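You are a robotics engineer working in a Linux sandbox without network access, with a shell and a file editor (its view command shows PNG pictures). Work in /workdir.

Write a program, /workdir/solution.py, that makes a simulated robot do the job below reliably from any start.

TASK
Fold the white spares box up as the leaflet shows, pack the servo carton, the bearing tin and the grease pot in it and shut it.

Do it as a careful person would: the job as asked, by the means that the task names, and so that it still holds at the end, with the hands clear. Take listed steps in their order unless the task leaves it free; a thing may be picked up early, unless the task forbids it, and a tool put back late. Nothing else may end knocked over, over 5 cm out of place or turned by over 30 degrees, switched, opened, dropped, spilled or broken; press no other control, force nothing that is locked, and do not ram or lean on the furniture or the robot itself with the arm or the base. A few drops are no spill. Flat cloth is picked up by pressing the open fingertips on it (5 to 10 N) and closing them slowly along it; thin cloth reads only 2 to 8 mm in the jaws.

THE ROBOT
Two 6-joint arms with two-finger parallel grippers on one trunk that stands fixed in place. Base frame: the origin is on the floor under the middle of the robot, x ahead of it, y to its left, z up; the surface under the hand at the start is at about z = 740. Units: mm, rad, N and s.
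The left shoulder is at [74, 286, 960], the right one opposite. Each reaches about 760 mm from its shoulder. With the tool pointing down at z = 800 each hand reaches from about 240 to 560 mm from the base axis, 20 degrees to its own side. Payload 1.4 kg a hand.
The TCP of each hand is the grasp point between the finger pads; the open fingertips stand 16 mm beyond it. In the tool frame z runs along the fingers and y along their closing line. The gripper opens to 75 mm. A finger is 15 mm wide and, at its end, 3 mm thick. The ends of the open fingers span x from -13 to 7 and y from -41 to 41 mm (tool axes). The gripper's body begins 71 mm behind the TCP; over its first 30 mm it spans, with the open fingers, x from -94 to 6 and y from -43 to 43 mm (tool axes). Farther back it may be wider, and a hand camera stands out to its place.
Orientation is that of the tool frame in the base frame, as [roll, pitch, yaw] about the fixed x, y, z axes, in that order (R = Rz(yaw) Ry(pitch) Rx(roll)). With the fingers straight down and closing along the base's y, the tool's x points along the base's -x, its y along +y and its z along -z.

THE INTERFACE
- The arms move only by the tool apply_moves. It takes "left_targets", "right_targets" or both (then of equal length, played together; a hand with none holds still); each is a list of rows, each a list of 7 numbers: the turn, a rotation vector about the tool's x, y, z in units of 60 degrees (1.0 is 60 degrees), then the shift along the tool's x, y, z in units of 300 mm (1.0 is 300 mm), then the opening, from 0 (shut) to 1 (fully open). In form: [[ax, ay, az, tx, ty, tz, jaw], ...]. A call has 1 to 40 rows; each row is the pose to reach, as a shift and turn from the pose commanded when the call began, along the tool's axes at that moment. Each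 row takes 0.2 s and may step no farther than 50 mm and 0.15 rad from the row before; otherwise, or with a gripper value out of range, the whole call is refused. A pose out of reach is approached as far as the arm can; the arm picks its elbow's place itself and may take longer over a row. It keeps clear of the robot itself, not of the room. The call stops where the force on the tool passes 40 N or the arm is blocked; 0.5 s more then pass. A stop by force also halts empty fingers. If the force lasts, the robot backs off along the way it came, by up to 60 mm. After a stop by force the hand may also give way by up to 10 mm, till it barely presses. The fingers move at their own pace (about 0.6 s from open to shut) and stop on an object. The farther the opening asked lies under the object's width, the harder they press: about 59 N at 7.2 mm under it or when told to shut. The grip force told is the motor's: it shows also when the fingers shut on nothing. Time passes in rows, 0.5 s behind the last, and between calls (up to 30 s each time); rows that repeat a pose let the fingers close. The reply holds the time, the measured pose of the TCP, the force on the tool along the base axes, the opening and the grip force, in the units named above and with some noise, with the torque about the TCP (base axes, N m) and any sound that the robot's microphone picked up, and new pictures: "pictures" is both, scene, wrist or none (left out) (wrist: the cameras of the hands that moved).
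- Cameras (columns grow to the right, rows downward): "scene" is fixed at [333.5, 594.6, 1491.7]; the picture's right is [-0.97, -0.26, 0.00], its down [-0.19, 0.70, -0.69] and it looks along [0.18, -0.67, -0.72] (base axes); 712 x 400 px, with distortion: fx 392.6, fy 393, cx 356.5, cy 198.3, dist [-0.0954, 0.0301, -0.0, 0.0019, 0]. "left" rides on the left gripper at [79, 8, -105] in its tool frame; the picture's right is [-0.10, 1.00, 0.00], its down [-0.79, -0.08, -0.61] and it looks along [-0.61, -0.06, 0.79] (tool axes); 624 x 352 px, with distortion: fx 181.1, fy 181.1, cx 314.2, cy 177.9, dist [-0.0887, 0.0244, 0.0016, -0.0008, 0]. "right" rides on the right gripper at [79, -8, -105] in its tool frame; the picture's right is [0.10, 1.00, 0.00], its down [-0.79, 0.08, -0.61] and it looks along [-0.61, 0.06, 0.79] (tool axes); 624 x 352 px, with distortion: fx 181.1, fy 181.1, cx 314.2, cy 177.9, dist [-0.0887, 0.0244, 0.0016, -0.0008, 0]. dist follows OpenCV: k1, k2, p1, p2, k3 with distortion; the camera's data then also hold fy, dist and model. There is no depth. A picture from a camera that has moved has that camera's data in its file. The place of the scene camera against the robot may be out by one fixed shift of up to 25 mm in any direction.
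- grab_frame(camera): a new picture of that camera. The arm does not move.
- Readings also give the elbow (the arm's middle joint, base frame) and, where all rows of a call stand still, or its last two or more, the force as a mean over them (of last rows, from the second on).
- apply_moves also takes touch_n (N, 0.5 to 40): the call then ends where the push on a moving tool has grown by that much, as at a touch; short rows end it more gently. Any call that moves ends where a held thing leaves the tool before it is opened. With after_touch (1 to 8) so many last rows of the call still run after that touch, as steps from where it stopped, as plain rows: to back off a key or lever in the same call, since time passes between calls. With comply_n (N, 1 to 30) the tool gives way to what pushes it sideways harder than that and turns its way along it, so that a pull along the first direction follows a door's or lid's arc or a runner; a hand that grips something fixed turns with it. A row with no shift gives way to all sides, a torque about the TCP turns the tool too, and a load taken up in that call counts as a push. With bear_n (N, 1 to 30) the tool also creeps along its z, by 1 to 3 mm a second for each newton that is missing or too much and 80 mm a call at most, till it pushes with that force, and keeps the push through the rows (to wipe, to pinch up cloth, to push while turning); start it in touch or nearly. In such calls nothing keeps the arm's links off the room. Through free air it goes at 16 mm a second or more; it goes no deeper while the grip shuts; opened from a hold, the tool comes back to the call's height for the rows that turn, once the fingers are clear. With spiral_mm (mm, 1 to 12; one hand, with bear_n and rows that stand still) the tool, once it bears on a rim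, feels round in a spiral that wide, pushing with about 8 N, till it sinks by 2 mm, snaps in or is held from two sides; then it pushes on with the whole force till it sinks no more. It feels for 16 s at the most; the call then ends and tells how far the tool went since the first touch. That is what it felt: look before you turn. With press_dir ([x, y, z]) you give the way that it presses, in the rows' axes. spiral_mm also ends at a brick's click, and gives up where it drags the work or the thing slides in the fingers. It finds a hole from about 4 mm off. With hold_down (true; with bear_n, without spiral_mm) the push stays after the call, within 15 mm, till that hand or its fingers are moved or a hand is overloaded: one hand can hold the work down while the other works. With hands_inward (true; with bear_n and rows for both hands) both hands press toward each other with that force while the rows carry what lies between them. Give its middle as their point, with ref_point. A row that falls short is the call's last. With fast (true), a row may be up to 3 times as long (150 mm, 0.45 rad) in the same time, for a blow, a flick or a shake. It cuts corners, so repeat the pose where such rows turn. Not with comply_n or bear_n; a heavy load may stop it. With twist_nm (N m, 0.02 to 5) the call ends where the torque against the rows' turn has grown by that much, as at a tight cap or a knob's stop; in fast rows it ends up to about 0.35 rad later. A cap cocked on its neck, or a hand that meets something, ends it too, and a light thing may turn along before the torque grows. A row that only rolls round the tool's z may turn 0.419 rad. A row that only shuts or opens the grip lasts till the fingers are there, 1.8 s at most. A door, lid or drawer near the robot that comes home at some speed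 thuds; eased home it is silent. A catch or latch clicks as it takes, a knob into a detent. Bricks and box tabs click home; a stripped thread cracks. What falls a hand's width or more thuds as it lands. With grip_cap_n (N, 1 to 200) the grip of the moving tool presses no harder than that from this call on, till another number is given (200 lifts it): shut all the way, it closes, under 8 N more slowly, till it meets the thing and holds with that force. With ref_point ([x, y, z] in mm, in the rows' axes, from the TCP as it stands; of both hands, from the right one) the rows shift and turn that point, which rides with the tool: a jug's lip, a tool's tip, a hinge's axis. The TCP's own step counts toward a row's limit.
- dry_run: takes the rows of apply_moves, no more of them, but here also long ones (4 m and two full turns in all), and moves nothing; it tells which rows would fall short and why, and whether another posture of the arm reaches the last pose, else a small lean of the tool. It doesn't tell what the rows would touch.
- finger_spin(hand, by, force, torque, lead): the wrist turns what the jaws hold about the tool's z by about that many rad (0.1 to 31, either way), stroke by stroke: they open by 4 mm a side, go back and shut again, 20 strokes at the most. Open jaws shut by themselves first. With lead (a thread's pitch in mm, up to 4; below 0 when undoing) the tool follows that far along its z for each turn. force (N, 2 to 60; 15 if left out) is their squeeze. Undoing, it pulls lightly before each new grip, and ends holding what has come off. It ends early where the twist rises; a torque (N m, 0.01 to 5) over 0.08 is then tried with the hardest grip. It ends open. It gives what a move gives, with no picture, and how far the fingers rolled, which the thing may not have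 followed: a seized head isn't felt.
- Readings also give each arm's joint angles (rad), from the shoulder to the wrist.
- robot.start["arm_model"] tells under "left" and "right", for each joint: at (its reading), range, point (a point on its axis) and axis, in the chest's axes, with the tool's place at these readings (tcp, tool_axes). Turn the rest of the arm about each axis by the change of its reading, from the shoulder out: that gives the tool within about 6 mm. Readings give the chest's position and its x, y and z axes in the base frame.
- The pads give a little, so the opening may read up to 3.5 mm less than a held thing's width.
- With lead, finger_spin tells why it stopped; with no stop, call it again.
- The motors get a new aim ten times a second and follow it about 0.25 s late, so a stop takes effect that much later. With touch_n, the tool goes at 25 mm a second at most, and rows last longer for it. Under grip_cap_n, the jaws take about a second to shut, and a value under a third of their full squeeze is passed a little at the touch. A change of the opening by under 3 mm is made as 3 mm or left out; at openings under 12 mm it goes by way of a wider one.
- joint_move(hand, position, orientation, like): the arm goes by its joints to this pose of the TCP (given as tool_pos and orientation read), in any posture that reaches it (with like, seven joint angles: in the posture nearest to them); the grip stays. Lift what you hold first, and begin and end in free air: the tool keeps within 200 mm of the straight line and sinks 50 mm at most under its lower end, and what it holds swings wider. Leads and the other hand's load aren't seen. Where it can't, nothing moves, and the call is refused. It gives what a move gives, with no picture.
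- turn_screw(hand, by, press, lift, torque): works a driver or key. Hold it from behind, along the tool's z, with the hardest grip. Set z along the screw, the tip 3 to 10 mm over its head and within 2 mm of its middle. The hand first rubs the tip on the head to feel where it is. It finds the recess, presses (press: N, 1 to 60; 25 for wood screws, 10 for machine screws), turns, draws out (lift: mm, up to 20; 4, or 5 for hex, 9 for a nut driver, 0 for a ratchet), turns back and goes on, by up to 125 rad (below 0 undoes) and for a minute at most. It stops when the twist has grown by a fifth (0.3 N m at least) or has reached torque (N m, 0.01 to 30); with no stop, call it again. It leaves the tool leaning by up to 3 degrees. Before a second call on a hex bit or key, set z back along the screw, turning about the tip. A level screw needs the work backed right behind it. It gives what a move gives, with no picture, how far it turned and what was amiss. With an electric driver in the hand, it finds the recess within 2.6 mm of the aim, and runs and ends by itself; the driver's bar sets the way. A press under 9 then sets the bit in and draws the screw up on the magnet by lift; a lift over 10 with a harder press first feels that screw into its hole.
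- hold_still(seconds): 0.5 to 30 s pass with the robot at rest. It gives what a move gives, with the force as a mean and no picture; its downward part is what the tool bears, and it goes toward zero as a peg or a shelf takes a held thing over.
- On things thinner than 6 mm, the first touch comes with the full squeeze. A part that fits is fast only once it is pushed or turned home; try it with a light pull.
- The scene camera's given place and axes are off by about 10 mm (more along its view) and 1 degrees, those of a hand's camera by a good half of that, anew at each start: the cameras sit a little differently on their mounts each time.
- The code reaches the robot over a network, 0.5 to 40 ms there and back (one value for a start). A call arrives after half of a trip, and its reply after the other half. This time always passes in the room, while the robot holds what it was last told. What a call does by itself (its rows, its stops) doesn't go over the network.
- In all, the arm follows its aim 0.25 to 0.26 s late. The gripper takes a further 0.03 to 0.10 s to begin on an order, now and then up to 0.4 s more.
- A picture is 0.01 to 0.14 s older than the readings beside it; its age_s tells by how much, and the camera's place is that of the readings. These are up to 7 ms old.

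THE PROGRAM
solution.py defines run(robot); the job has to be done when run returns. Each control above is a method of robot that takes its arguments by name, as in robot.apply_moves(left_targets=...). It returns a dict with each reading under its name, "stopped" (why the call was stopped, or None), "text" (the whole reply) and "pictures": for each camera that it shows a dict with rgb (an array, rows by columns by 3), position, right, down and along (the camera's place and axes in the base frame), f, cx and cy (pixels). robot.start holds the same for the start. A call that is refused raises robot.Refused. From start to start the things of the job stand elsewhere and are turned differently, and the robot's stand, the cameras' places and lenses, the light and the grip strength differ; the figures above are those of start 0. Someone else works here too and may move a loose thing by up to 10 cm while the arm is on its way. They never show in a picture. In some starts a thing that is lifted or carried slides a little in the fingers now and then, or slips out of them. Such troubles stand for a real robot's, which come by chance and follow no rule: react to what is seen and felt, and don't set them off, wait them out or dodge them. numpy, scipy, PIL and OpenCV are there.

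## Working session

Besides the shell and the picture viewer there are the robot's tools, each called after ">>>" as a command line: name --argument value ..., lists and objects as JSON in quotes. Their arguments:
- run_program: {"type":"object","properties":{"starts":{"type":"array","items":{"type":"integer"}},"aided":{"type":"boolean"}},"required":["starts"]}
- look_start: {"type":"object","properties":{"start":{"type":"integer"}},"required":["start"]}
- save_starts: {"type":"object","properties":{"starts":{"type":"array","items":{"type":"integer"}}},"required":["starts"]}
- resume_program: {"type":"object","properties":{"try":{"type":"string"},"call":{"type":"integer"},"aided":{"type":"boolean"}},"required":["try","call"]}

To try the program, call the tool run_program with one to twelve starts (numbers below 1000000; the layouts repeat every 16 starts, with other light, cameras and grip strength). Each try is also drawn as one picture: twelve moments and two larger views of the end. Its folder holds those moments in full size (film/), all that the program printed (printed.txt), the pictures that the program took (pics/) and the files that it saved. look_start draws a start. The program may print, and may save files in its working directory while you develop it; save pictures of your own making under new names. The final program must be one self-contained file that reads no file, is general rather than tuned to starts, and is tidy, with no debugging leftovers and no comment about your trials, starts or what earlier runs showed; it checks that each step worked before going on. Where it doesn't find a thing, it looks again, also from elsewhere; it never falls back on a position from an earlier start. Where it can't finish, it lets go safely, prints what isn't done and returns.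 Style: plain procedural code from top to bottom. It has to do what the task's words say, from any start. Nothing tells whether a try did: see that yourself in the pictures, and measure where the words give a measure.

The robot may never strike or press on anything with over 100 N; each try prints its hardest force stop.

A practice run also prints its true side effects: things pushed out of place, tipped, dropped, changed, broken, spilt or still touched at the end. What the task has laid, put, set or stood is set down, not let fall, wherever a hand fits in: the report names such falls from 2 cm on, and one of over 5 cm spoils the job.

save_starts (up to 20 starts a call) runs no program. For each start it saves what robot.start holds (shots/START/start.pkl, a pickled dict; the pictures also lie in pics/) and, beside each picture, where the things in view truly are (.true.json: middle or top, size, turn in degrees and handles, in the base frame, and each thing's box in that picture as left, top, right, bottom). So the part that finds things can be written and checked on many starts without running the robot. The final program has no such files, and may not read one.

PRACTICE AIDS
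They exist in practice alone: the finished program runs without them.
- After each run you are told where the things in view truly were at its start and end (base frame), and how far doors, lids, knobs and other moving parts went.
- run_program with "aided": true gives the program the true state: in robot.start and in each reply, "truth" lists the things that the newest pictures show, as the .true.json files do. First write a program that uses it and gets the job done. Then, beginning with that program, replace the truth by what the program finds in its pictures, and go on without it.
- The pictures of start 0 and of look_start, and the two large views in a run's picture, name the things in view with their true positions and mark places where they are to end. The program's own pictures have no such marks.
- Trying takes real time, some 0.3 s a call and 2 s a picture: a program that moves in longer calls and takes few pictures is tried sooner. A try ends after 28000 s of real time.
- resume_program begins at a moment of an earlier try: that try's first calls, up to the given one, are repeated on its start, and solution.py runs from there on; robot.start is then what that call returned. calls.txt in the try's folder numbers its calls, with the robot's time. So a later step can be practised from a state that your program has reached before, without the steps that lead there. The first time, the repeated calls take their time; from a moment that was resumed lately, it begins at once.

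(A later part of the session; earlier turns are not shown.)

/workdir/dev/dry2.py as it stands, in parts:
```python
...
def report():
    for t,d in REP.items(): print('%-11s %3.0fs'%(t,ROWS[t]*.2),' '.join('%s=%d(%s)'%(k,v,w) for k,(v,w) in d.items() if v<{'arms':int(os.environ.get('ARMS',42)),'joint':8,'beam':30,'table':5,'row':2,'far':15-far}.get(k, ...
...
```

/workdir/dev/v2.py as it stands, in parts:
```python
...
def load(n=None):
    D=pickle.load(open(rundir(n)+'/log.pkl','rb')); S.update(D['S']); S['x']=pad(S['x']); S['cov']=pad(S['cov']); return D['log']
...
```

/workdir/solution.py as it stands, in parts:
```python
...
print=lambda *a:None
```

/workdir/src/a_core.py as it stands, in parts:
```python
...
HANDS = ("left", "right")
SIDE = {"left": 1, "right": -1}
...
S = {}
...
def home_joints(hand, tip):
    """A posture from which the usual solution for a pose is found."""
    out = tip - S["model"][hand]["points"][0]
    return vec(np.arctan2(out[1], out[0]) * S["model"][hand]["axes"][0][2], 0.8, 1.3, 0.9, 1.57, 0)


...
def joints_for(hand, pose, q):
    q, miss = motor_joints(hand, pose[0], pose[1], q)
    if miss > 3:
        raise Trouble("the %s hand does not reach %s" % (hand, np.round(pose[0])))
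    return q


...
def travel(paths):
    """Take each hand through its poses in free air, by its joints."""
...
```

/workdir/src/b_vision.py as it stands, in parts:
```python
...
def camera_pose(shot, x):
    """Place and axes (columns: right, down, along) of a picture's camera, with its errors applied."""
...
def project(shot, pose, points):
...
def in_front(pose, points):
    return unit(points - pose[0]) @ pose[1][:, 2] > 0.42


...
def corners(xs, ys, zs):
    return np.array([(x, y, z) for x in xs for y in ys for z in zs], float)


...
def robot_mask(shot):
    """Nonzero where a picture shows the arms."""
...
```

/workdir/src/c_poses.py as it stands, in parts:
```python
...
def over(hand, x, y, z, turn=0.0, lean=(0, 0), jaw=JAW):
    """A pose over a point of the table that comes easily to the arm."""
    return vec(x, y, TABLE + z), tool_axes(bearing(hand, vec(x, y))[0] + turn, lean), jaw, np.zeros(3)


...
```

```bash
cd /workdir && cat src/c_poses.py; cat dev/ed.py; ls dev shots | head -120
```

```text
# ---------------------------------------------------------- poses about the box
# These are given in the box frame with x away from the robot while the box lies flat.  Where
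# the lid points to the right, everything is mirrored and the hands change roles.

def plan_frame(place=None):
    x, y, yaw = S["x"][PLACE] if place is None else place
    return vec(x, y, TABLE), rot(UP * yaw) @ np.diag([S["mirror"], 1, 1])


def placed(tip, tool, jaw, force=(0, 0, 0), frame=None):
    origin, axes = frame or plan_frame()
    return origin + axes @ tip, axes @ tool * vec(1, S["mirror"], 1), jaw, axes @ vec(*force)


def at(x, y, z, heading, lean=(0, 0), jaw=0.0, force=(0, 0, 0), pad=0, frame=None):
    """A hand's pose; with pad (1 or -1) the place is that of one finger."""
    tool = tool_axes(heading, lean)
    return placed(vec(x, y, z) - tool[:, 1] * pad * jaw / 2, tool, jaw, force, frame)


def fingers(hand, pad=0):
    """Where a hand's fingertips are in the box frame; with pad, one of them."""
    (tip, tool), (origin, axes) = hand_pose(hand), plan_frame()
    return (tip + tool[:, 1] * pad * S["mirror"] * opening(hand) / 2 - origin) @ axes


def opening(hand):
    return S["reply"][hand + "_opening"]


def panel(name, side):
    """The name of the far (1) or near (-1) one of a pair of panels."""
    return name + ("+" if side * S["mirror"] > 0 else "-")


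def table_place(x, y, degrees):
    """A place for the box, mirrored if need be."""
    return vec(x, y * S["mirror"], np.radians(90 + (degrees - 90) * S["mirror"]))


def way_to(goal, start=None):
    change = goal - (S["x"][PLACE] if start is None else start)
    return vec(*change[:2], wrap(change[2]))


def lies_at(goal, shift, degrees):
    change = way_to(goal)
    return np.hypot(*change[:2]) < shift and abs(change[2]) < np.radians(degrees)


def bearing(hand, point):
    """The direction (degrees) and distance of a point from an arm's foot."""
    out = point[:2] - S["model"][hand]["points"][0, :2]
    return np.degrees(np.arctan2(out[1], out[0])), np.linalg.norm(out)


def wrist_turn(hand, pose):
    """By how many degrees a hand with its fingers down is turned on its arm."""
    heading = np.arctan2(-pose[1][1, 0], -pose[1][0, 0])
    return abs(np.degrees(wrap(heading - np.radians(bearing(hand, pose[0])[0]))))


def over(hand, x, y, z, turn=0.0, lean=(0, 0), jaw=JAW):
    """A pose over a point of the table that comes easily to the arm."""
    return vec(x, y, TABLE + z), tool_axes(bearing(hand, vec(x, y))[0] + turn, lean), jaw, np.zeros(3)


def raised(pose, height, jaw=None):
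    """The pose at another height over the table, with no force."""
    return vec(*pose[0][:2], TABLE + height), pose[1], pose[2] if jaw is None else jaw, np.zeros(3)


def park(*hands):
    travel({hand: [over(hand, 330, 340 * SIDE[hand], 170)] for hand in hands})


def standing_by(hand):
    """A pose close by, but out of the other hand's way."""
    tip, *rest = viewpoint(hand)
    return (tip + vec(0, 80 * SIDE[hand], 0), *rest)


def come_over(hand, pose):
    """Bring a hand to a pose while the other makes room."""
    travel({other: [pose if other == hand else standing_by(other)] for other in HANDS})


def lift_off(*hands, height=85):
    """Stop pushing and go straight up."""
    move({hand: [(*aimed_pose(hand)[:3], np.zeros(3)), raised(aimed_pose(hand), height)] for hand in hands})


def let_go(hand, height=85):
    move({hand: [(*aimed_pose(hand)[:3], np.zeros(3))]})
    move({hand: [(*aimed_pose(hand)[:2], 30, np.zeros(3))]}, rest=2, grip_cap_n=200)
    lift_off(hand, height=height)


def withdraw():
    """Whatever the hands were doing: slacken, open them a little and take them up."""
    for hand in sorted(HANDS, key=lambda hand: -hand_pose(hand)[0][2]):
        tip, tool = hand_pose(hand)
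        loose = (tip, tool, min(opening(hand) + 14, JAW), np.zeros(3))
        for aside in (0, 50, 100):
            try:
                move({hand: [(*hand_pose(hand), *loose[2:])]}, rest=2, grip_cap_n=200)
                move({hand: [raised((tip + vec(0, aside * SIDE[hand], 0), *loose[1:]), max(tip[2] - TABLE + 45, 125))]})
                break
            except (Trouble, S["robot"].Refused):
                resync(hand)


def attempt(aim, step, *arguments):
    """Run a step; if it goes wrong, take the hands away.  Tells whether it ran through."""
    try:
        step(*arguments)
        return True
    except (Trouble, S["robot"].Refused) as trouble:
        S["trouble"] = str(trouble)
        print("While trying to %s: %s" % (aim, trouble))
        mishap(trouble)  #D
        withdraw()
        loosen_box(15, 5)
        return False


def hold(hand, x, y, heading, lean):
    """Press a flat panel to the table with closed fingers."""
    pose = at(x, y, CARD + 1, heading, lean, 0, (0, 0, -16))
    come_over(hand, raised(pose, 85))
    move({hand: [raised(pose, -3), pose]})


def braced(hand, other, pose):
    """Move one hand while the other, which holds the box down, takes up half of its push."""
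    tip, tool, jaw, force = aimed_pose(other)
    move({hand: [pose], other: [(tip, tool, jaw, force[:3] * UP - pose[3] * vec(0.5, 0.5, 0))]}, step=8, rest=1)


def steer(hand, poses, within=4.0, tries=3):
    """Follow poses against a load, adding the force that each miss shows to be lacking."""
    extra = np.zeros(3)
    for tip, tool, jaw, force in poses:
        for _ in range(tries):
            move({hand: [(tip, tool, jaw, force + extra)]}, step=8, rest=1)
            miss = tip - hand_pose(hand)[0]
            now, _, axes, points = forward(hand, S["aim"][hand])
            levers = np.cross(axes, now - points)
            tsay("  miss %s F%s j%.0f" % (ints(miss @ plan_frame()[1]), ints((force + extra) @ plan_frame()[1]), opening(hand)))  #D
            extra = extra + 0.8 * np.linalg.solve(levers.T @ (levers / STIFFNESS[:, None]), miss)
            extra *= min(1.0, 5 / (np.linalg.norm(extra) + 1e-9))
            if np.linalg.norm(miss) < within:
                break


# ------------------------------------------------------- looking and checking

def viewpoint(hand, higher=0):
    """The pose from which a hand looks at the box in the present stage of the job."""
    stage = "open" if S["stage"] == "lid" and fold("back") > 20 else S["stage"]
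    lid_hand, front_hand = {
        "body": ((-35, 150, 125, 0, (0, -12), JAW), (-35, -150, 130, 0, (0, 12), JAW)),
        "lid": ((20, 230, 120, 0, (0, -12), JAW), (10, -110, 125, 0, (0, 12), JAW)),
        "open": ((-40, 330, 200, 0, (0, -15), JAW), (20, -110, 135, 0, (0, 12), JAW)),
        "turning": ((-170, -10, 170, 75, (12, 0), JAW), (170, -30, 170, 90, (-12, 0), JAW)),
        "turned": ((-165, 45, 145, 45, (25, 25), JAW), (160, 20, 140, 180, (-35, 0), 0))}[stage]
    pose = at(*(lid_hand if hand == S["hands"][0] else front_hand))
    return raised(pose, pose[0][2] - TABLE + higher)


def matched(found):
    return found[2] > max(100, 0.42 * found[3])


def may_spring_back(*flat):
    """Keep what is expected so far, with these folds about flat, as a rival to what will be expected next."""
    now = S["x"].copy(), S["cov"].copy()
    for name in flat:
        know(name, 1, 3)
    S["rival"] = S["x"], S["cov"]
    S["x"], S["cov"] = now


def weigh_rival(shots):
    """The fit of the pictures; where there are two beliefs, the one that they bear out better is kept."""
    trials = []
    for S["x"], S["cov"] in [(S["x"], S["cov"])] + [S["rival"]] * bool(S["rival"]):
        loosen_box(3, 1.5)
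        trials.append((fit(shots), S["x"], S["cov"]))
    if S["rival"]: say("  rivals", [t[0][2:] for t in trials])  #D
    found, S["x"], S["cov"] = max(trials, key=lambda trial: trial[0][2] - 0.4 * trial[0][3])
    S["rival"] = None
    return found


def observe():
    """Take both hands back and find how the box lies and is folded; look from farther off if it is not there."""
    for higher in (0, 90, 40):
        if not attempt("look at the box", travel, {hand: [viewpoint(hand, higher)] for hand in HANDS}):
            continue
        shots = [snap(camera) for camera in HANDS + ("scene",) * (higher > 0)]
        for hand in HANDS:
            if np.abs(read_joints(hand) - S["aim"][hand]).max() > 0.04:
                say("  DESYNC", hand)  #D
                resync(hand)
        found = weigh_rival(shots)
        if not matched(found):
            loosen_box(60, 20)
            found = max([fit(shots, find_box(shot, range(-45, 46, 5))) for shot in shots], key=lambda found: found[2])
        found = judge(found)  #D
        if matched(found):
            S["x"], S["cov"] = found[:2]
            return
        for name in CREASES:
            expect(name, fold(name), 10 * (fold(name) > 10 or "ear" not in name))
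    raise Trouble("the box was not found again")


def persist(aim, done, step, *arguments, tries=7):
    """Repeat a step until the pictures show that its aim is reached."""
    if not aim.startswith(S.get("skip", "")): return  #D
    if S.get("skip") and not aim.startswith("slide the box o"): S["stage"] = S["stage0"]  #D
    S["tag"], S["skip"] = aim, ""  #D
    cramped = False
    for _ in range(tries):
        if done():
            return checkpoint(aim)  #D
            return
        if S["place"] is not None and (cramped or not lies_at(S["place"], 36, 12)):
            attempt("slide the box back", slide_box if locked() else drag_blank, S["place"] + vec(9 * cramped, 0, 0))
            cramped = False
        elif not attempt(aim, step, *arguments):
            cramped = S["stage"] == "body" and "robot's body" in S["trouble"]
        observe()
    if not done():
        raise Trouble("could not " + aim)
    checkpoint(aim)  #D
def sub(f,a,b):
    f='/workdir/'+(f if '/' in f else [x for x in ('src/a_core.py','src/b_vision.py','src/c_poses.py','src/d_ready.py','src/e_fold.py','src/f_lid.py','src/z_dbg.py') if x[4]==f][0])
    s=open(f).read(); assert s.count(a)==1,(f,s.count(a),a); open(f,'w').write(s.replace(a,b))
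dev:
cam.py
carry.py
core.py
dbg.py
dr.py
dry.py
dry2.py
e1.py
e2.py
ed.py
fitarm.py
fitguard.py
flat.py
ft.py
ft2.py
g3.py
gaps.py
job.py
jump.py
kin.py
lib0.py
lid.py
m2.py
mv.py
nip.py
p1.py
p2.py
p_guard.py
p_play.py
pair.py
pt.py
reg.py
res.pkl
ser.py
shut.py
t1.py
t10.py
t11.py
t2.py
t3.py
t9.py
tabs.py
tops.py
v2.py
v3.py
view.py
vp.py
wing.py
x0.py
x1.py
x10.py
x2.py
x3.py
x4.py
x5.py
x6.py
x7.py
x8.py
x9.py

shots:
0
1
10
11
12
13
14
15
2
3
4
5
6
7
8
9
```

```bash
cd /workdir
python3 - <<'E'
import json,glob,pickle
for s in range(16):
    seen={}
    for f in glob.glob(f'shots/{s}/pics/*.true.json'):
        d=json.load(open(f))
        things=d if isinstance(d,list) else d.get('things',d)
        for t in things:
            n=t.get('name')
            if n in('servo carton','bearing tin','grease pot') or 'tyre' in n.lower() or not n.startswith('white'):
                seen[n]=[round(v) for v in (t.get('middle') or t.get('top'))[:2]]
    print(s,seen)
E
grep -n "def snap" -A32 src/b_vision.py; grep -n "def part_colour" -A16 src/b_vision.py; sed -n 1,40p dev/dry2.py
```

```text
75:def snap(camera):
76-    """Take a picture, once the hands have stopped swaying."""
77-    readings = S["reply"] = S["robot"].hold_still(seconds=0.5)
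78-    reply = S["robot"].grab_frame(camera=camera)
79-    shot = dict(reply["pictures"][camera], camera=camera, joints={hand: read_joints(hand, readings) for hand in HANDS},
80-                jaws={hand: readings[hand + "_opening"] for hand in HANDS})
81-    if camera != "scene" and camera not in S["mount"]:
82-        tip, tool = read_pose(camera, readings)
83-        axes = Rotation.from_matrix(np.array([shot["right"], shot["down"], shot["along"]]).T).as_matrix()
84-        S["mount"][camera] = (tool.T @ (shot["position"] - tip), tool.T @ axes)
85-    note("snap", reply, shot)  #D
86-    return develop(shot)
87-
88-
89-# ------------------------------------------------- following the card's edges
90-
91-def edge_points(spacing=5.0):
92-    """Points along every panel's edges: panel, place, way along the edge, and the crease it lies on (or -1)."""
93-    found = []
94-    for index, (name, (parent, _, _, outline)) in enumerate(PANELS.items()):
95-        joined = {other: other for other in PANELS if PANELS[other][0] == name} | ({parent: name} if parent else {})
96-        for a, b in zip(outline, np.roll(outline, -1, 0)):
97-            length = np.linalg.norm(b - a)
98-            count = int((length - 4) / spacing)
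99-            for i in range(count):
100-                place = a + (b - a) * (2 + (i + 0.5) / count * (length - 4)) / length
101-                on = [crease for other, crease in joined.items()
102-                      if cv2.pointPolygonTest(PANELS[other][3].astype(np.float32), tuple(place), True) > -0.5]
103-                if not on or on[0] in CREASES:
104-                    found.append((index, vec(*place, 0), vec(*(b - a) / length, 0), CREASES.index(on[0]) if on else -1))
105-    return [np.array(column) for column in zip(*found)]
106-
107-
406:def part_colour(shot, name):
407-    """Where a picture has the colour of a part."""
408-    red, green, blue = np.moveaxis(np.log(shot["smooth"] / S["white"][shot["camera"]] + 12), -1, 0)
409-    if name == "bearing tin":
410-        return (red - green > 0.55) & (red - green > 2 * (green - blue))
411-    if name == "grease pot":
412-        return (green - blue > 0.6) & (green - blue > 2.5 * (red - green))
413-    return (blue - red > 0.17) & (blue - green > 0.04)
414-
415-
416-def part_corners(name, place):
417-    length, width, low, high = PARTS[name]
418-    if length > width:
419-        shape = corners((-length / 2, length / 2), (-width / 2, width / 2), (low, high))
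420-    else:
421-        shape = np.array([(*way2(angle) * width / 2, z) for angle in range(0, 360, 15) for z in (low, high)])
422-    return shape @ rot(UP * place[2]).T + vec(*place[:2], TABLE)
# offline clearance check on src: dry2.py mirror x0 'code'
import sys,pickle,collections,glob
import numpy as np
np.set_printoptions(precision=1,suppress=True,linewidth=170)
import os
def _sub(s):
    for p in filter(None,os.environ.get('SUB','').split(';;')): s=s.replace(*p.split('=>'))
    return s
for f in sorted(glob.glob('/workdir/src/[a-y]_*.py')): exec(compile(_sub(''.join(l if not l.rstrip().endswith('#D') else l[:len(l)-len(l.lstrip())]+'pass\n' for l in open(f))),f.split('/')[-1],'exec'))
st=pickle.load(open('/workdir/shots/8/start.pkl','rb'))
class R: start=st; Refused=KeyError
def resync(h): S['sent'][h],S['aim'][h],S['drift'][h],S['push'][h]=read_pose(h,st),read_joints(h),np.zeros(6),np.zeros(3)
begin(R)
nop=lambda *a,**k:None
note=say=tsay=checkpoint=resync=spotted=mishap=gauge=nop
ints=lambda v:''
class DD(dict):
    def __missing__(s,k): return np.zeros(3)
S['reply']=DD(); S['robot'].hold_still=nop
def opening(h):
    f=sys._getframe(1).f_code.co_name
    if f=='carry_part': return PARTS[sys._getframe(1).f_locals['name']][1]
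    return {'close_front':9,'crease_top':3,'nip':sys._getframe(1).f_locals.get('length',0)+18,'pinch_front':9,'take_wing':3}.get(f,S['jaw'][h])
def read_joints(h,r=None): return S['aim'][h]
def hand_pose(h): return aimed_pose(h)[:2]
def snap(c): return None
def find_part(s,n): return (S['parts'][n],1)
def measure(s): return True
def observe(): travel({h:[viewpoint(h)] for h in HANDS})
NM=['tip','finger','fback','body','cyl','cam','stick','j5','wrist','fore']; RAD=np.array([4,12,14,18,31,17,7,49,53,40.])
def spheres(h,q,jaw):
    tip,Rm,ax,P=forward(h,q); out=[]
    T=lambda *v:tip+Rm@vec(*v)
    for s in(-1,1):
        out+=[(0,T(0,s*(jaw/2+1),-4)),(1,T(-10,s*(jaw/2+2),-35)),(2,T(-8,s*(jaw/2+8),-70)),(2,T(-45,s*(jaw/2+8),-68)),(2,T(-80,s*(jaw/2+8),-80))]
        out+=[(3,T(x,s*25,-105)) for x in(-12,-44,-76)]
    out+=[(4,T(-44,0,-z)) for z in(125,155,185)]
    out+=[(5,T(86,8*SIDE[h],-131))]+[(6,T(-44+130*f,8*SIDE[h]*f,-165+34*f)) for f in(.4,.6,.8)]
    out+=[(7,P[4]),(8,P[3]),(8,(P[3]+P[4])/2)]
    e=P[2]; u=unit(P[3]-e); n=np.cross(u,ax[2])Traceback (most recent call last):
  File "<stdin>", line 10, in <module>
TypeError: 'NoneType' object is not subscriptable
```

```bash
cd /workdir && cat shots/3/pics/000_scene.true.json | head -c 900; echo; sed -n 40,200p dev/dry2.py; cat src/z_dbg.py | head -120
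```

```text
{"time_s": 0.0, "things": [{"name": "white spares box", "centre": [337.0, 188.0, 741.0], "size": [183.0, 148.0, 3.0], "yaw": -174.0, "tilt": 0, "foot_top_z": [740.0, 743.0], "box": [305, 247, 413, 312]}, {"name": "servo carton", "centre": [273.0, -190.0, 750.0], "size": [56.0, 42.0, 21.0], "yaw": -175.0, "tilt": 0, "foot_top_z": [740.0, 761.0], "box": [418, 171, 442, 189]}, {"name": "white spares box inside", "top": [337.0, 186.0, 743.0], "size": [156.0, 111.0], "yaw": -174.0}, {"name": "bearing tin", "centre": [467.0, -204.0, 749.0], "size": [48.0, 48.0, 19.0], "yaw": 70.0, "tilt": 0, "foot_top_z": [740.0, 759.0], "box": [350, 159, 368, 174]}, {"name": "grease pot", "centre": [190.0, -85.0, 750.0], "size": [39.0, 39.0, 20.0], "yaw": 11.0, "tilt": 0, "foot_top_z": [740.0, 760.0], "box": [449, 200, 467, 216]}, {"name": "white spares box lid flap", "centre": [369.0, -94.0, 741.0], "handles
    e=P[2]; u=unit(P[3]-e); n=np.cross(u,ax[2])
    out+=[(9,P[3]+(e-P[3])*f+n*60*f*.8) for f in(.15,.3,.45,.6)]
    return np.array([k for k,_ in out]),np.array([p for _,p in out])
def beam(h,q,jaw):
    k,p=spheres(h,q,jaw); d=np.hypot(np.maximum(p[:,0]-157,0),np.maximum(p[:,2]-875,0))-RAD[k]; d[(k==9)|(k<4)]=999
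    tip,Rm=forward(h,q)[:2]; c=tip+corners((-94,6),(-65,65),(-80,-100))@Rm.T; e=np.maximum(c[:,0]-157,c[:,2]-875).min()
    return (e,h[0]+'box') if e<d.min() else (d.min(),h[0]+NM[k[d.argmin()]])
def plate(frames,name,p):
    o,A=frames[name]; l=(p-o)@A; ol=PANELS[name][3].astype(np.float32)
    d=np.array([max(0,-cv2.pointPolygonTest(ol,(float(a),float(b)),True)) for a,b in l[:,:2]])
    return np.hypot(d,l[:,2])-1.5
REP=collections.OrderedDict(); ROWS=collections.Counter(); XS=[None]
def rec(k,v,w):
    d=REP.setdefault(S.get('tag'),{})
    if k not in d or v<d[k][0]:
        f=sys._getframe(2); ch=[]
        while f and f.f_code.co_name!='<module>':
            if f.f_code.co_name not in('play','move','travel','go','step'): ch.append('%s:%d'%(f.f_code.co_name,f.f_lineno))
            f=f.f_back
        d[k]=(v,w+('@'+'<'.join(ch[:2]) if k!='far' and v<(45 if k=='arms' else 15) else ''))
_reach=reachable
def reachable(h,p):
    r=_reach(h,p); a=np.degrees(np.linalg.norm(rotvec(r[1]@p[1].T)))
    if a>1 and sys._getframe(1).f_code.co_name!='grasp_for': rec('lean',-a,h[0])
    return r
PAN=True
def play(tracks,**o):
    fr=panel_frames(XS[0] if XS[0] is not None else S['x']); n=max(map(len,tracks.values())); ROWS[S.get('tag')]+=n+2.5
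    free=sys._getframe(1).f_code.co_name=='travel'
    for i in range(n):
        for h,t in tracks.items():
            def led(q,f): return forward(h,q+wind_up(h,q,f)*1.07)[:2]
            a,b=led(S['aim'][h],S['push'][h]),led(t[i][0],t[i][2])
            rec('row',50-np.linalg.norm(b[0]-b[1][:,2]*16-a[0]+a[1][:,2]*16),h[0]+'mm'); rec('row',(.15-np.linalg.norm(rotvec(a[1].T@b[1])))*333,h[0]+'rad')
            S['aim'][h],S['jaw'][h],S['push'][h]=t[i]
        sp={h:spheres(h,S['aim'][h],S['jaw'][h]) for h in HANDS}
        (k,p),(k2,p2)=sp['left'],sp['right']; d=np.linalg.norm(p[:,None]-p2,axis=2)-RAD[k][:,None]-RAD[k2]
        a,b=np.unravel_index(d.argmin(),d.shape); rec('arms',d.min(),NM[k[a]]+'/'+NM[k2[b]])
        def led(h):
            q=S['aim'][h]; return q+wind_up(h,q,S['push'][h])*1.07
        (k,p),(k2,p2)=[spheres(h,led(h),S['jaw'][h]) for h in HANDS]; d=np.linalg.norm(p[:,None]-p2,axis=2)-RAD[k][:,None]-RAD[k2]
        a,b=np.unravel_index(d.argmin(),d.shape); rec('arms',d.min(),'C:'+NM[k[a]]+'/'+NM[k2[b]]+'#%d/%d'%(i,n))
        if os.environ.get('V') and d.min()<float(os.environ['V']): print(S['tag'],sys._getframe(2).f_lineno,i,n,round(d.min()),NM[k[a]],NM[k2[b]],(p[a]-plan_frame()[0])@plan_frame()[1],(p2[b]-plan_frame()[0])@plan_frame()[1])
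        for h,kk,pp in (('left',k,p),('right',k2,p2)):
            q=led(h); lo,hi=S['model'][h]['range'].T; m=np.minimum(q-lo,hi-q)+.05; rec('joint',100*m.min(),'C:%s%d'%(h[0],m.argmin()+1))
            a,b=beam(h,q,S['jaw'][h]); rec('beam',a,'C:'+b)
        for h in tracks:
            k,p=sp[h]; q=S['aim'][h]; lo,hi=S['model'][h]['range'].T; m=np.minimum(q-lo,hi-q); rec('joint',100*m.min(),'%s%d'%(h[0],m.argmin()+1))
            rec('beam',*beam(h,q,S['jaw'][h]))
            d=p[:,0]+1.15*RAD[k]-.57*(p[:,2]-740); rec('far',-d.max(),h[0]+NM[k[d.argmax()]])
            d=(p[:,2]-740-RAD[k]); d[k==0]=99; rec('table',d.min(),h[0]+NM[k[d.argmin()]])
            for name in PANELS:
                if (free or PAN) and (abs(fr[name][1][2,2])<.999 or fr[name][0][2]>745):
                    d=plate(fr,name,p)-RAD[k]
                    if d.min()<(12 if free else 0) and (free or k[d.argmin()]>1): rec(h[0]+('~' if free else ':')+name,d.min(),NM[k[d.argmin()]])
def report():
    for t,d in REP.items(): print('%-11s %3.0fs'%(t,ROWS[t]*.2),' '.join('%s=%d(%s)'%(k,v,w) for k,(v,w) in d.items() if v<{'arms':int(os.environ.get('ARMS',42)),'joint':8,'beam':30,'table':5,'row':2,'far':15-far}.get(k,99)))
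def setf(**k):
    for n,v in k.items():
        for c in CREASES:
            if c.rstrip('+-')==n.replace('_',' '): expect(c,v,1)
def step(tag,f,*a,after={},**k):
    if ONLY and not any(tag.startswith(o) for o in ONLY):
        after=dict({'roll':dict(front=90,top=80,inner=99),'flatten':dict(back=4),'flapnip':dict(flap=19)}.get(tag,{}),**after)
        if tag=='flatten': S['stage']='lid'
        if tag[:4]=='turn': S['stage']='turned'; S['x'][PLACE]=S['shut place']
        if tag=='slide': S['x'][PLACE]=S['lid place']
        for n,v in after.items(): (setf(**{n:v}) if n not in CREASES else expect(n,v,1))
        for h in HANDS: p=_reach(h,viewpoint(h)); S['aim'][h]=joints_for(h,p,home_joints(h,p[0]))
        return
    S['tag']=tag; XS[0]=S['x'].copy()
    try: f(*a)
    except Trouble as e:
        import traceback; print(tag,'TROUBLE',e,[(f.name,f.lineno) for f in traceback.extract_tb(e.__traceback__)][1:])
    for n,v in after.items(): (setf(**{n:v}) if n not in CREASES else expect(n,v,1))
    XS[0]=None; S['tag']=tag+'/obs'
    try: observe()
    except Trouble as e: print(tag,'obs TROUBLE',e)
def chain():
    for side in(1,-1):
        n=panel('side',side); step('nip%d'%side,fold_side,side,after={n:19}); step('side%d'%side,fold_side,side,after={n:84}); S['x'][PLACE]=S['body place']
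    step('fnip',lift_front_edge,after={'top':5,'inner':17})
    step('ears1',fold_ears,1,after={'back_ear':72}); step('ears-1',fold_ears,-1,after={'front_ear':72})
    step('front',raise_front,after={'front':42,'top':9,'inner':20,'front_ear':85,'side':88})
    step('drag',drag_blank,S['body place']+vec(30,-60,.2)); step('drag2',drag_blank,S['body place'])
    step('fcrease',crease_top,after={'front':50,'top':35,'inner':24})
    step('right1',right_side,1); step('right-1',right_side,-1)
    step('roll',roll_front,after={'side':89,'front_ear':90}); step('pears',press_ears,after={'back_ear':93})
    S['stage']='lid'
    step('slide',slide_box,S['lid place'],0); step('raise1',raise_lid,100,after={'back':48,'lid':0}); step('flatten',flatten_lid)
    step('flapnip',fold_flap); step('flap',fold_flap,after={'flap':98}); step('raise2',raise_lid,120,after={'back':50,'lid':10})
    step('turn',turn_box); step('turn2',turn_box); step('pack',pack); setf(back=42,lid=8); step('tuck',tuck_wings,after=dict(back=44,lid=26,wing=50)); step('turn3',turn_box); step('tuck2',tuck_wings,after=dict(back=84,lid=62,wing=88)); step('push',push_lid)
if __name__=='__main__':
    S['mirror']=m=int(sys.argv[1]); far=float(sys.argv[2]); near=float(sys.argv[3]); ONLY=sys.argv[4:]
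    S['hands'],S['stage']=HANDS[::m],'body'
    depth = np.clip(near + 100, 385, 400)
    S["blank place"] = table_place(min(depth, far - 178), 30, 20)
    skew = np.interp(far, (505, 535), (14, 20)); S["body place"] = table_place(min(396, far - 99 - 2.2 * skew)+float(os.environ.get('DX',0)), 30, skew+float(os.environ.get('DA',0)))
    S["lid place"] = table_place(min(depth, far - 140), -60, 0)
    S["shut place"] = table_place(min(depth - 18, far - 140), 0, -90); S["tuck depth"] = np.clip(far - 92, 414, 440); S["shut place"] += vec(0, float(os.environ.get("SY",0)), np.radians(float(os.environ.get("SA",0))))
    if os.environ.get('CAL'):
        D=pickle.load(open(glob.glob('/workdir/runs/0'+os.environ['CAL'])[0]+'/log.pkl','rb')); S['model']=D['S']['model']; S['x'][:36]=D['S']['x'][:36]
        if os.environ.get('AT'):
            S['body place']=[e['x'][PLACE] for e in D['log'] if e['tag']=='fold up side wall -1'][0]; print(S['body place']*(1,1,57.3))
    S['x'][PLACE]=S['blank place']
    S['parts']={'grease pot':vec(400,-340,0),'bearing tin':vec(480,-370,0),'servo carton':vec(520,-290,.4)}
    for h in HANDS: p=viewpoint(h); S['aim'][h]=joints_for(h,p,home_joints(h,p[0]))
    chain(); report()


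# ---- development only
import pickle, copy, time
np.set_printoptions(suppress=True)
LOG=[]; OUT=[]; SEEN={}; CK={}; TRUE={}; THINGS={}
FIX=False
def ints(v): return ','.join('%d'%round(float(a)) for a in v)
def note(kind,reply,shot=None,x=None):
    e={'kind':kind,'tag':S.get('tag'),'x':(S['x'] if x is None else x).copy(),'aim':dict(S['aim']),'stage':S.get('stage')}
    if reply is not None:
        e['reply']={k:v for k,v in reply.items() if k not in('pictures','text')}
        for t in reply.get('truth',[]):
            THINGS[t['name']]=t
            if 'now' in t and t['name'][17:] in NAMES: TRUE[NAMES[t['name'][17:]]]=t['now']
        for k,v in reply.items():
            if (k in('heard','stopped') or 'out of reach' in k) and v: say('!!',k[:12],str(v)[:90])
    if kind=='snap': e['shot']={k:v for k,v in shot.items() if k not in('smooth','level','robot')}; e['cov']=S['cov'].copy()
    LOG.append(e)
def say(*a):
    OUT.append(' '.join(str(np.round(v,1)) if isinstance(v,(np.ndarray,float)) else str(v) for v in a))
def dump():
    pickle.dump({'ck':CK,'log':LOG,'S':{k:v for k,v in S.items() if k not in('robot','reply')}},open('log.pkl','wb'))
    open('out.txt','w').write('\n'.join(OUT)+'\n')
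NAMES={'left side':'side-','right side':'side+','left front ear':'front ear-','right front ear':'front ear+','left back ear':'back ear-','right back ear':'back ear+','front wall':'front','wall top':'top','inner wall':'inner','back wall':'back','lid':'lid','lid flap':'flap','left lid wing':'wing-','right lid wing':'wing+'}
def short(k): return k.replace(' ear','E').replace('front','F').replace('back','B').replace('side','S').replace('wing','W').replace('inner','I').replace('top','T')
def tsay(label):
    b=THINGS.get('white spares box'); now={k:round(v) for k,v in TRUE.items()}
    if b: now['box']='%d,%d,%d,%d'%(b['centre'][0],b['centre'][1],b['yaw'],b['tilt'])
    ch={k:v for k,v in now.items() if (v!=SEEN.get(k) if k=='box' else abs(v-SEEN.get(k,0))>1)}; SEEN.update(ch)
    say(label,'|',' '.join('%s=%s'%(short(k),v) for k,v in sorted(ch.items())))
def tplace(t):
    p=vec(*t['centre'][:2],np.radians(t['yaw']))
    if 'gauge' not in S: return p
    a,b=S['gauge']; d=wrap(b[2]-a[2]); return vec(*(b[:2]+rot(UP*d)[:2,:2]@(p-a)[:2]),p[2]+d)
def gauge():
    if 'white spares box' in THINGS:
        S.pop('gauge',None); S['gauge']=(tplace(THINGS['white spares box']),S['x'][PLACE].copy()); say('gauge',ints(way_to(S['gauge'][1],S['gauge'][0])*(1,1,57.3)),'at',ints(S['gauge'][1]*(1,1,57.3)))
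def spotted(name,found):
    if name in THINGS:
        d=found[0]-tplace(THINGS[name]); say('  seen',name,ints(found[0][:2]),'err',ints(d[:2]),'%d'%((np.degrees(d[2])+90)%180-90) if 'cart' in name else '','e%.1f'%found[1])
def judge(found):
    x=found[0]; note('fit',None,x=x); o='OBS t%d %d/%d'%(S['reply'].get('clock',0),found[2],found[3])
    if 'white spares box' in THINGS:
        e=way_to(x[PLACE],tplace(THINGS['white spares box'])); bad={k:np.degrees(x[FOLD+CREASES.index(k)])-v for k,v in TRUE.items()}
        o+=' err '+ints(e*(1,1,57.3))+' '+' '.join('%s%+d'%(short(k),v) for k,v in bad.items() if abs(v)>3.5)
        wrong=[k for k,v in bad.items() if abs(v)>(22 if k in('top','inner') else 12)]
        if wrong or np.hypot(*e[:2])>12:
            o+=' VIS!'
            if FIX:
                for k,v in TRUE.items(): x[FOLD+CREASES.index(k)]=np.radians(v)
                if np.hypot(*e[:2])>12: x[PLACE]-=e
                found=(x,found[1],1000,1000)
    tsay(o); return found
def mishap(t):
    import traceback; tsay('TROUBLE %s %s'%(str(t)[:110],[(f.name,f.lineno) for f in traceback.extract_tb(t.__traceback__)][1:3]))
    if True:
        for h in HANDS: snap(h)
    if globals().get('ONCE'): raise KeyboardInterrupt
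class Counted:
    def __init__(s,r,n): s.r=r; s.n=n; s.Refused=r.Refused; s.start=r.start
    def __getattr__(s,k):
        f=getattr(s.r,k)
        def g(**kw):
            r=f(**kw); s.n+=1
            return r
        return g
def checkpoint(name):
    if 'RESUME' in globals() and S['robot'].n==N0[0]: return
    CK[name]=(S['robot'].n,copy.deepcopy({k:({a:b for a,b in v.items() if a!='pictures'} if k=='reply' else v) for k,v in S.items() if k!='robot'}),dict(TRUE),dict(THINGS))
    say('CK',name,S['robot'].n); dump()
    if name==globals().get('STOP'): raise KeyboardInterrupt
N0=[0]
def go(prefix):
    S['skip']=prefix; S['stage0']=S['stage']; fold_body(); fold_lid(); pack_box(); shut_box()
def fatal(e):
    import traceback; say('EXC',repr(e)[:150],[(f.name,f.lineno) for f in traceback.extract_tb(e.__traceback__)][1:])
    try: S['tag']='exc'; [snap(c) for c in HANDS+('scene',)]; tsay('at exc')
    except Exception: pass
job=run
def run(robot):
    t0=time.time()
    try:
        if 'RESUME' in globals():
            import base64
            n,st,tr,th=pickle.loads(base64.b64decode(RESUME)); S['fallen']=set(); S.update(st); TRUE.update(tr); THINGS.update(th); S['robot']=Counted(robot,n); N0[0]=n
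            exec(ENTRY,globals())
        else: job(Counted(robot,0))
        tsay('DONE')
    except KeyboardInterrupt: pass
    except Exception as e: fatal(e)
    say('END wall %d cpu %d clock %d'%(time.time()-t0,time.process_time(),S['reply'].get('clock',0)),' '.join('%s=%d'%(short(k),v) for k,v in sorted(TRUE.items()))); dump()
```

```bash
cd /workdir && python3 - <<'E'
import json,glob,pickle
for s in range(16):
    seen={}
    for f in glob.glob(f'shots/{s}/pics/*.true.json'):
        for t in json.load(open(f))['things']:
            n=t.get('name')
            if not n.startswith('white'):
                seen[n[:7]]=[round(v) for v in (t.get('centre') or t.get('top'))[:2]]
    print(s,dict(sorted(seen.items())))
E
# how often has a part been moved, and where to
grep -l "did not get" runs/*/out.txt | wc -l; grep -h -B3 -A5 "did not get" runs/07*/out.txt | grep -E "seen|TROUBLE" | cut -c1-70 | head -70
```

```text
0 {'bearing': [435, -281], 'grease ': [580, -243], 'servo c': [520, -328]}
1 {'bearing': [570, -155], 'grease ': [615, -75], 'servo c': [405, -156]}
2 {'bearing': [387, -313], 'grease ': [383, -173], 'servo c': [484, -246]}
3 {'bearing': [467, -204], 'grease ': [190, -85], 'servo c': [273, -190]}
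4 {'bearing': [552, -212], 'grease ': [347, -228], 'servo c': [466, -213]}
5 {'bearing': [455, -310], 'grease ': [309, -180], 'servo c': [343, -262]}
6 {'bearing': [579, -124], 'grease ': [514, -204], 'servo c': [378, -34]}
7 {'bearing': [482, -259], 'grease ': [361, -94], 'servo c': [476, -71]}
8 {'bearing': [241, -132], 'grease ': [447, -189], 'servo c': [304, -236]}
9 {'bearing': [404, -118], 'grease ': [314, -112], 'servo c': [516, -150]}
10 {'bearing': [257, -127], 'grease ': [465, -140], 'servo c': [342, -252]}
11 {'bearing': [254, -87], 'grease ': [475, -170], 'servo c': [337, -155]}
12 {'bearing': [474, -195], 'grease ': [477, -122], 'servo c': [333, -188]}
13 {'bearing': [441, -116], 'grease ': [563, -260], 'servo c': [309, -126]}
14 {'bearing': [350, -319], 'grease ': [445, -208], 'servo c': [335, -195]}
15 {'bearing': [365, -207], 'grease ': [451, -208], 'servo c': [425, -84]}
21
  seen grease pot 318,-381 err -5,0  e1.5
  seen grease pot 319,-382 err -4,-2  e0.5
TROUBLE the fingers did not get the grease pot [('pack', 1404), ('carr
  seen bearing tin 462,-316 err -4,0  e0.7
  seen servo carton 343,-315 err -4,-2 0 e0.8
  seen grease pot 336,-439 err -5,0  e1.2
  seen grease pot 337,-440 err -4,-1  e0.6
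  seen servo carton 308,-130 err -6,-2 0 e1.9
  seen grease pot 563,-261 err -7,-2  e1.2
TROUBLE the fingers did not get the grease pot [('put_aside', 1363), (
  seen grease pot 521,-342 err -9,0  e2.4
  seen bearing tin 438,-119 err -8,-2  e0.5
  seen servo carton 307,-127 err -7,0 0 e1.8
  seen servo carton 312,-126 err -3,1 -1 e1.7
  seen servo carton 261,-188 err -4,-1 0 e1.3
TROUBLE the fingers did not get the servo carton [('put_aside', 1363),
  seen bearing tin 518,-278 err -8,-8  e0.6
  seen servo carton 329,-258 err -4,-7 0 e0.9
  seen grease pot 181,-86 err 0,-4  e1.1
  seen servo carton 326,-257 err -6,-6 0 e1.7
  seen servo carton 508,-154 err -6,-5 -4 e3.0
  seen servo carton 510,-147 err -4,2 0 e1.7
TROUBLE the fingers did not get the servo carton [('put_aside', 1363),
  seen grease pot 309,-118 err -3,-6  e0.6
  seen bearing tin 398,-124 err -4,-7  e0.3
  seen servo carton 549,-115 err -6,-7 -1 e3.8
  seen bearing tin 396,-121 err -6,-4  e0.3
  seen bearing tin 543,-276 err -5,-7  e0.2
TROUBLE the fingers did not get the bearing tin [('pack', 1433), ('car
  seen grease pot 354,-10 err 0,0  e1.0
  seen bearing tin 592,-336 err -4,-1  e0.7
  seen servo carton 394,-314 err -4,-4 0 e1.2
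  seen bearing tin 592,-343 err -4,-8  e0.1
  seen servo carton 260,-187 err -3,-1 0 e1.3
TROUBLE the fingers did not get the servo carton [('put_aside', 1400),
  seen bearing tin 516,-269 err -7,-8  e0.4
  seen grease pot 180,-86 err 0,-3  e1.1
TROUBLE the servo carton was not found [('get_ready', 2104), ('clear_t
  seen servo carton 427,-77 err -4,1 0 e1.6
TROUBLE the fingers did not get the servo carton [('put_aside', 1400),
  seen grease pot 536,-267 err -5,-1  e0.8
  seen bearing tin 371,-319 err -1,-3  e0.3
  seen servo carton 387,-135 err -1,-5 0 e2.0
  seen servo carton 384,-130 err -4,1 1 e1.7
```

```bash
cd /workdir && sed -n 1,74p src/b_vision.py
```

```text
# ------------------------------------------------------------------ cameras

def camera_pose(shot, x):
    """Place and axes (columns: right, down, along) of a picture's camera, with its errors applied."""
    camera = shot["camera"]
    if camera == "scene":
        place = shot["position"] + x[SCENE:SCENE + 3]
        axes = rot(x[SCENE + 3:SCENE + 6]) @ np.array([shot["right"], shot["down"], shot["along"]]).T
        return place, axes
    k, j = ARM[camera] + 12, SHAKE[camera]
    tip, tool = forward(camera, true_joints(camera, shot["joints"][camera], x))[:2]
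    tip, tool = tip + x[j:j + 3], rot(x[j + 3:j + 6]) @ tool
    place, axes = S["mount"][camera]
    return tip + tool @ (place + x[k:k + 3]), tool @ rot(x[k + 3:k + 6]) @ axes


def project(shot, pose, points):
    local = (points - pose[0]) @ pose[1]
    depth = np.maximum(local[..., 2], 1.0)
    u, v = local[..., 0] / depth, local[..., 1] / depth
    k1, k2, p1, p2, k3 = shot.get("dist", np.zeros(5))
    r = np.minimum(u * u + v * v, 9.0)
    gain = 1 + r * (k1 + r * (k2 + r * k3))
    return np.stack([shot["f"] * (u * gain + 2 * p1 * u * v + p2 * (r + 2 * u * u)) + shot["cx"],
                     shot.get("fy", shot["f"]) * (v * gain + p1 * (r + 2 * v * v) + 2 * p2 * u * v) + shot["cy"]], -1)


def in_front(pose, points):
    return unit(points - pose[0]) @ pose[1][:, 2] > 0.42


def sample(image, pixels, border=cv2.BORDER_REPLICATE):
    pixels = pixels.astype(np.float32)
    return cv2.remap(image, pixels[..., 0], pixels[..., 1], cv2.INTER_LINEAR, borderMode=border)


def corners(xs, ys, zs):
    return np.array([(x, y, z) for x in xs for y in ys for z in zs], float)


def arm_parts(hand, q, jaw):
    """Convex pieces of an arm, each as its corners."""
    tip, tool, _, joints = forward(hand, true_joints(hand, q))
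    parts = [corners((-94, 8), (-52, 52), (-78, -120)), corners((-76, -12), (-32, 32), (-120, -215)),
             corners((-20, 105), (-22, 22), (-125, -165))]
    for side in (-1, 1):
        parts.append(np.vstack([corners((back, 7), side * (jaw / 2 + vec(0, thick)), (-height,))
                                for height, back, thick in ((0, -5, 2), (10, -13, 3), (75, -94, 24), (87, -94, 24))]))
    cube = corners(*[(-42, 42)] * 3)
    links = [np.vstack([joints[i] + cube, joints[i + 1] + cube]) for i in (1, 2, 3)]
    return [tip + part @ tool.T for part in parts] + links


def robot_mask(shot):
    """Nonzero where a picture shows the arms."""
    mask, pose = np.zeros(shot["rgb"].shape[:2], np.uint8), camera_pose(shot, S["x"])
    for hand in HANDS:
        for part in arm_parts(hand, shot["joints"][hand], shot["jaws"][hand]):
            cloud = np.vstack([(f * part[:, None] + (1 - f) * part).reshape(-1, 3) for f in (0.25, 0.5)])
            cloud = cloud[in_front(pose, cloud) & (np.linalg.norm(cloud - pose[0], axis=1) > 62)]
            if len(cloud) > 2:
                cv2.fillConvexPoly(mask, cv2.convexHull(project(shot, pose, cloud).astype(np.int32)), 1)
    return cv2.dilate(mask, np.ones((7, 7)))


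def develop(shot):
    shot["smooth"] = cv2.GaussianBlur(shot["rgb"].astype(np.float32), (0, 0), 0.7)
    shot["level"] = np.log(shot["smooth"] @ vec(0, 0.35, 0.65).astype(np.float32) + 15)
    shot["robot"] = robot_mask(shot)
    return shot
```

```bash
cd /workdir/dev && cat > cover.py <<'E'
import sys; sys.argv=['x']
__name__='cover'
exec(open('/workdir/dev/dry2.py').read())
D=pickle.load(open('/workdir/runs/076_start131/log.pkl','rb'))
S['model']=D['S']['model']; S['x']=D['S']['x']; S['mount']=D['S']['mount']; S['mirror']=1
sh=[e['shot'] for e in D['log'] if e['kind']=='snap' and e['shot']['camera']=='right'][-3]
for h in HANDS: p=over(h,330,340*SIDE[h],170); S['aim'][h]=joints_for(h,p,home_joints(h,p[0]))
xs,ys=np.arange(100,741,20),np.arange(-520,181,20)
def cover(views):
    out={}
    for i,v in enumerate(views):
        S['tag']='v%d'%i
        travel({'right':[over('right',*v)]})
        s=dict(sh,joints=dict(S['aim']),jaws={h:75 for h in HANDS}); m=robot_mask(s); pose=camera_pose(s,S['x'])
        for x in xs:
            for y in ys:
                c=corners((x-24,x+24),(y-24,y+24),(740,760)); 
                if not in_front(pose,c).all(): continue
                p=project(s,pose,c).astype(int)
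                if p.min()<3 or p[:,0].max()>620 or p[:,1].max()>348: continue
                if m[p[:,1],p[:,0]].any() or np.ptp(p,axis=0).min()<16: continue
                out.setdefault((x,y),[]).append(i)
    for x in xs[::-1]: print('%3d '%x+''.join('.123456789'[len(out.get((x,y),[]))] for y in ys[::-1]))
    print('    y from 180 (left) to -520')
    report()
far=560
cover(eval(os.environ['VIEWS']))
E
VIEWS='[(x,y,195) for x,y in ((420, -230), (340, -140), (480, -320), (480, -110), (330, -330), (400, 20))]' python3 cover.py
VIEWS='[(420,-230,195),(340,-140,195),(480,-320,195),(275,-150,150),(480,-110,195),(285,-330,150),(400,20,195),(290,-20,150)]' python3 cover.py
```

```text
740 111222222222222222223323333332222222
720 111122222322222222223323333332222222
700 212222222332222222233234444443333222
680 222223222443212222233334444443333222
660 322222333443322222233344444443332221
640 322223343444332222333344444433422221
620 332233334444332332333244444433422222
600 333333334544333443332244444434322232
580 443233334554433344332334444433322322
560 444433434555433344433434444334323322
540 555444433555543344333434433444333322
520 455555665555553343333434434444333322
500 444555566655555333334434434443333222
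480 444455556665555333333334444443333222
460 344445555666666444223334444443332222
440 344444455566665544233334444443222222
420 444444445566655444434334444442222232
400 244444444456544444444443333321111111
380 334444444453333333333333333222111111
360 433444444423333333333333321111111111
340 444445444223333333333332111111111111
320 444444443333333333322211111111111111
300 444433333333333322222111111111111111
280 222333323333322222211111111111111111
260 222223222222222222111111111111111111
240 222221111111111111111111111111111111
220 222211111111111.....................
200 22211111111111......................
180 221111111111........................
160 21111111111.........................
140 1111111111..........................
120 11111111............................
100 111111..............................
    y from 180 (left) to -520
v0            1s 
v1            1s 
v2            2s lean=-3(r@cover:13)
v3            2s lean=-9(r@cover:13)
v4            2s 
v5            3s lean=-9(r@cover:13)
740 111222222233333333333324444443333222
720 112122222333333333334324444443333222
700 221212222343333333344224444443334222
680 222212222454323333344334444443334222
660 322221233454433333344344444443343221
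640 322223233445443333444344444433433221
620 332233323445443443444244444433432222
600 333333333445444554443245444434332232
580 443233334445544455443345555544532322
560 444433434545544455544645555445533322
540 555444433565554455444645544555443322
520 455555665666554454444645545555443322
500 554555577767655444445645545555433222
480 555455667777765344444444555555433222
460 455546666777877445334444555554432222
440 455554466677886644344444555554322222
420 455555456677876544434444555553322221
400 345555545567766554434443444432111...
380 444555554564555445223333444321......
360 44445555553455554532343343221.....11
340 44455555533455555444344222211....111
320 4444454544444555444333222211.11.1111
300 444433434444455433333222111111111111
280 222333433444544333322221111111111111
260 232223333233343333222211111111111111
240 333332233334433332222111111111111111
220 333333333333433222221111111111111111
200 444333333333221111.........111111111
180 44333333333211111...................
160 4333333333311111....................
140 333333333311111.....................
120 33333333211111......................
100 3333332221111.......................
    y from 180 (left) to -520
v0            1s 
v1            1s 
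v2            2s lean=-3(r@cover:13)
v3            2s 
v4            2s lean=-9(r@cover:13)
v5            2s 
v6            3s lean=-9(r@cover:13)
v7            1s 
```

```bash
cd /workdir/dev && VIEWS='[(420,-230,195,0),(340,-140,195,0),(480,-320,195,0),(310,-190,150,75),(480,-110,195,0),(310,-260,150,-75),(400,20,195,0),(330,-330,195,0)]' python3 cover.py | tail -26;  VIEWS='[(420,-230,195,0),(310,-190,150,75)]' python3 cover.py | tail -26; VIEWS='[(420,-230,195,0),(310,-260,150,-75)]' python3 cover.py | tail -26
```

```text
420 444444445566655666656534444453333343
400 244444444456544556666643434432222222
380 334444444453333455555544444333222222
360 433444444423333345555544432222222211
340 444445444223333345555553222222211111
320 444455554444444444544432222211111111
300 444444444444444433444332211111111111
280 222344434444433333333332222111111111
260 222234333333333333223333221111111111
240 222232222222221211223333221111111111
220 222212222221111...11122211111.......
200 22211222111111...111122221111111....
180 221112111111......1111222111111111..
160 21111111111......1111122211111111111
140 1111111111.......1111112211111111111
120 11111111........11111112221111111111
100 111111..........11111111221111111111
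    y from 180 (left) to -520
v0            1s 
v1            1s 
v2            2s lean=-3(r@cover:13)
v3            4s 
v4            3s lean=-9(r@cover:13)
v5            3s 
v6            4s lean=-9(r@cover:13)
v7            3s 
540 111111.111111111222211.....111111111
520 1111111111111111222211..1.1111111111
500 1111111111111111222221111.1111111111
480 111111111111111122222111111111111111
460 111111111111122222222111111111111111
440 111111111111112222222211111111111111
420 11111111111111122222221111111111111.
400 111111111111111112222211111111111...
380 111111111111111222222211111111......
360 11111111111111112222221111..........
340 11111111111111112222222.............
320 11112222222222222221111.............
300 11112222222222221111111.............
280 ...12222222221111111111.............
260 ....12222111111111111111............
240 ....1111111111.1..111111............
220 .....111111.......111111............
200 .....111.........11111111...........
180 .....1............1111111...........
160 .................11111111...........
140 .................11111111...........
120 ................1111111111..........
100 ................1111111111..........
    y from 180 (left) to -520
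v0            1s 
v1            3s 
540 111111......11112222221....111111111
520 11111111.....1112222221.1.1111111111
500 1111111111...111222222211.1111111221
480 11111111111..11122222211111111112221
460 111111111111112222222211111111222222
440 111111111111112222222211111112222222
420 111111111111111222222211111122222221
400 111111111111111222222211212222222111
380 111111111111111122222222222222111111
360 1111111111111111122222222211111111..
340 1111111111111111122222211111111.....
320 1111111111111111112111111111........
300 1111111111111111..1111111...........
280 ...1111111111......11111111.........
260 .....1111...........111111..........
240 ....................111111..........
220 .....................11111111.......
200 .....................11111111111....
180 ......................111111111111..
160 ......................11111111111111
140 .......................1111111111111
120 .......................1111111111111
100 ........................111111111111
    y from 180 (left) to -520
v0            1s 
v1            3s 
```

```bash
cd /workdir/dev && for V in '(330,-200,170,0,(-25,-10))' '(330,-330,170,0,(-25,0))' '(310,-250,170,0,(-30,0))' '(330,-150,170,0,(-30,-10))'; do echo $V; VIEWS="[(420,-230,195,0),$V]" python3 cover.py | tail -18; done
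```

```text
(330,-200,170,0,(-25,-10))
380 111111111111111122221121122222111111
360 222111111111111122222121221111111111
340 222222111111111122222221111111111111
320 2222222221111111222111111111111111..
300 22222222222211211111111111111111....
280 111222222222211111111111111111......
260 1111122221111111111111111111........
240 11111111111111111111111111..........
220 111111111111111111111111............
200 1111111111111111111111..............
180 11111111111111111111................
160 111111111111111111..................
140 1111111111111111....................
120 11111111111111......................
100 ..1111111111........................
    y from 180 (left) to -520
v0            1s 
v1            1s lean=-9(r@cover:13) joint=4(r4@cover:13)
(330,-330,170,0,(-25,0))
380 111222222222222222111111222221.....1
360 11112222222222222221121122111.....11
340 11111222222222222222122.11111.1..111
320 111112222222222222211111111111111111
300 111111222222222211111111111111111111
280 ...111122222211111111111111111111111
260 .....1122111111111111111111111111111
240 ........1111111111111111111111111111
220 .........111111111111111111111111111
200 ...........1111111111111111111111111
180 ..................................11
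160 ....................................
140 ....................................
120 ....................................
100 ....................................
    y from 180 (left) to -520
v0            1s 
v1            1s lean=-7(r@cover:13) joint=7(r4@cover:13)
(310,-250,170,0,(-30,0))
380 222221111111111111222211111122111111
360 22222221111111111122221111..11111111
340 22222222211111111122222....111111111
320 22222222222111111121111.1.1111111111
300 2222222222222111..111111111111111111
280 111222222222211111111111111111111111
260 111112222111111111111111111111111111
240 1111111111111111111111111111111111..
220 1111111111111111111111111111111.....
200 1111111111111111111111111111........
180 1111111111111111111111111...........
160 1111111111111111111111..............
140 11111111111111111111................
120 11111111111111111...................
100 111111111111111.....................
    y from 180 (left) to -520
v0            1s 
v1            1s lean=-9(r@cover:13) joint=5(r4@cover:13)
(330,-150,170,0,(-30,-10))
380 111111111112222221212222222222......
360 11111111111122222222222222111.......
340 1111111111111222222222211111........
320 11111111111122222221111111..........
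300 2211111111111222111111111...........
280 111222222122211111111111............
260 1111122221111111111111..............
240 111111111111111111111...............
220 1111111111111111111.................
200 111111111111111111..................
180 11111111111111111...................
160 1111111111111111....................
140 11111111111111......................
120 1111111111111.......................
100 111111111111........................
    y from 180 (left) to -520
v0            1s 
v1            1s lean=-17(r@cover:13) joint=6(r4@cover:13)
```

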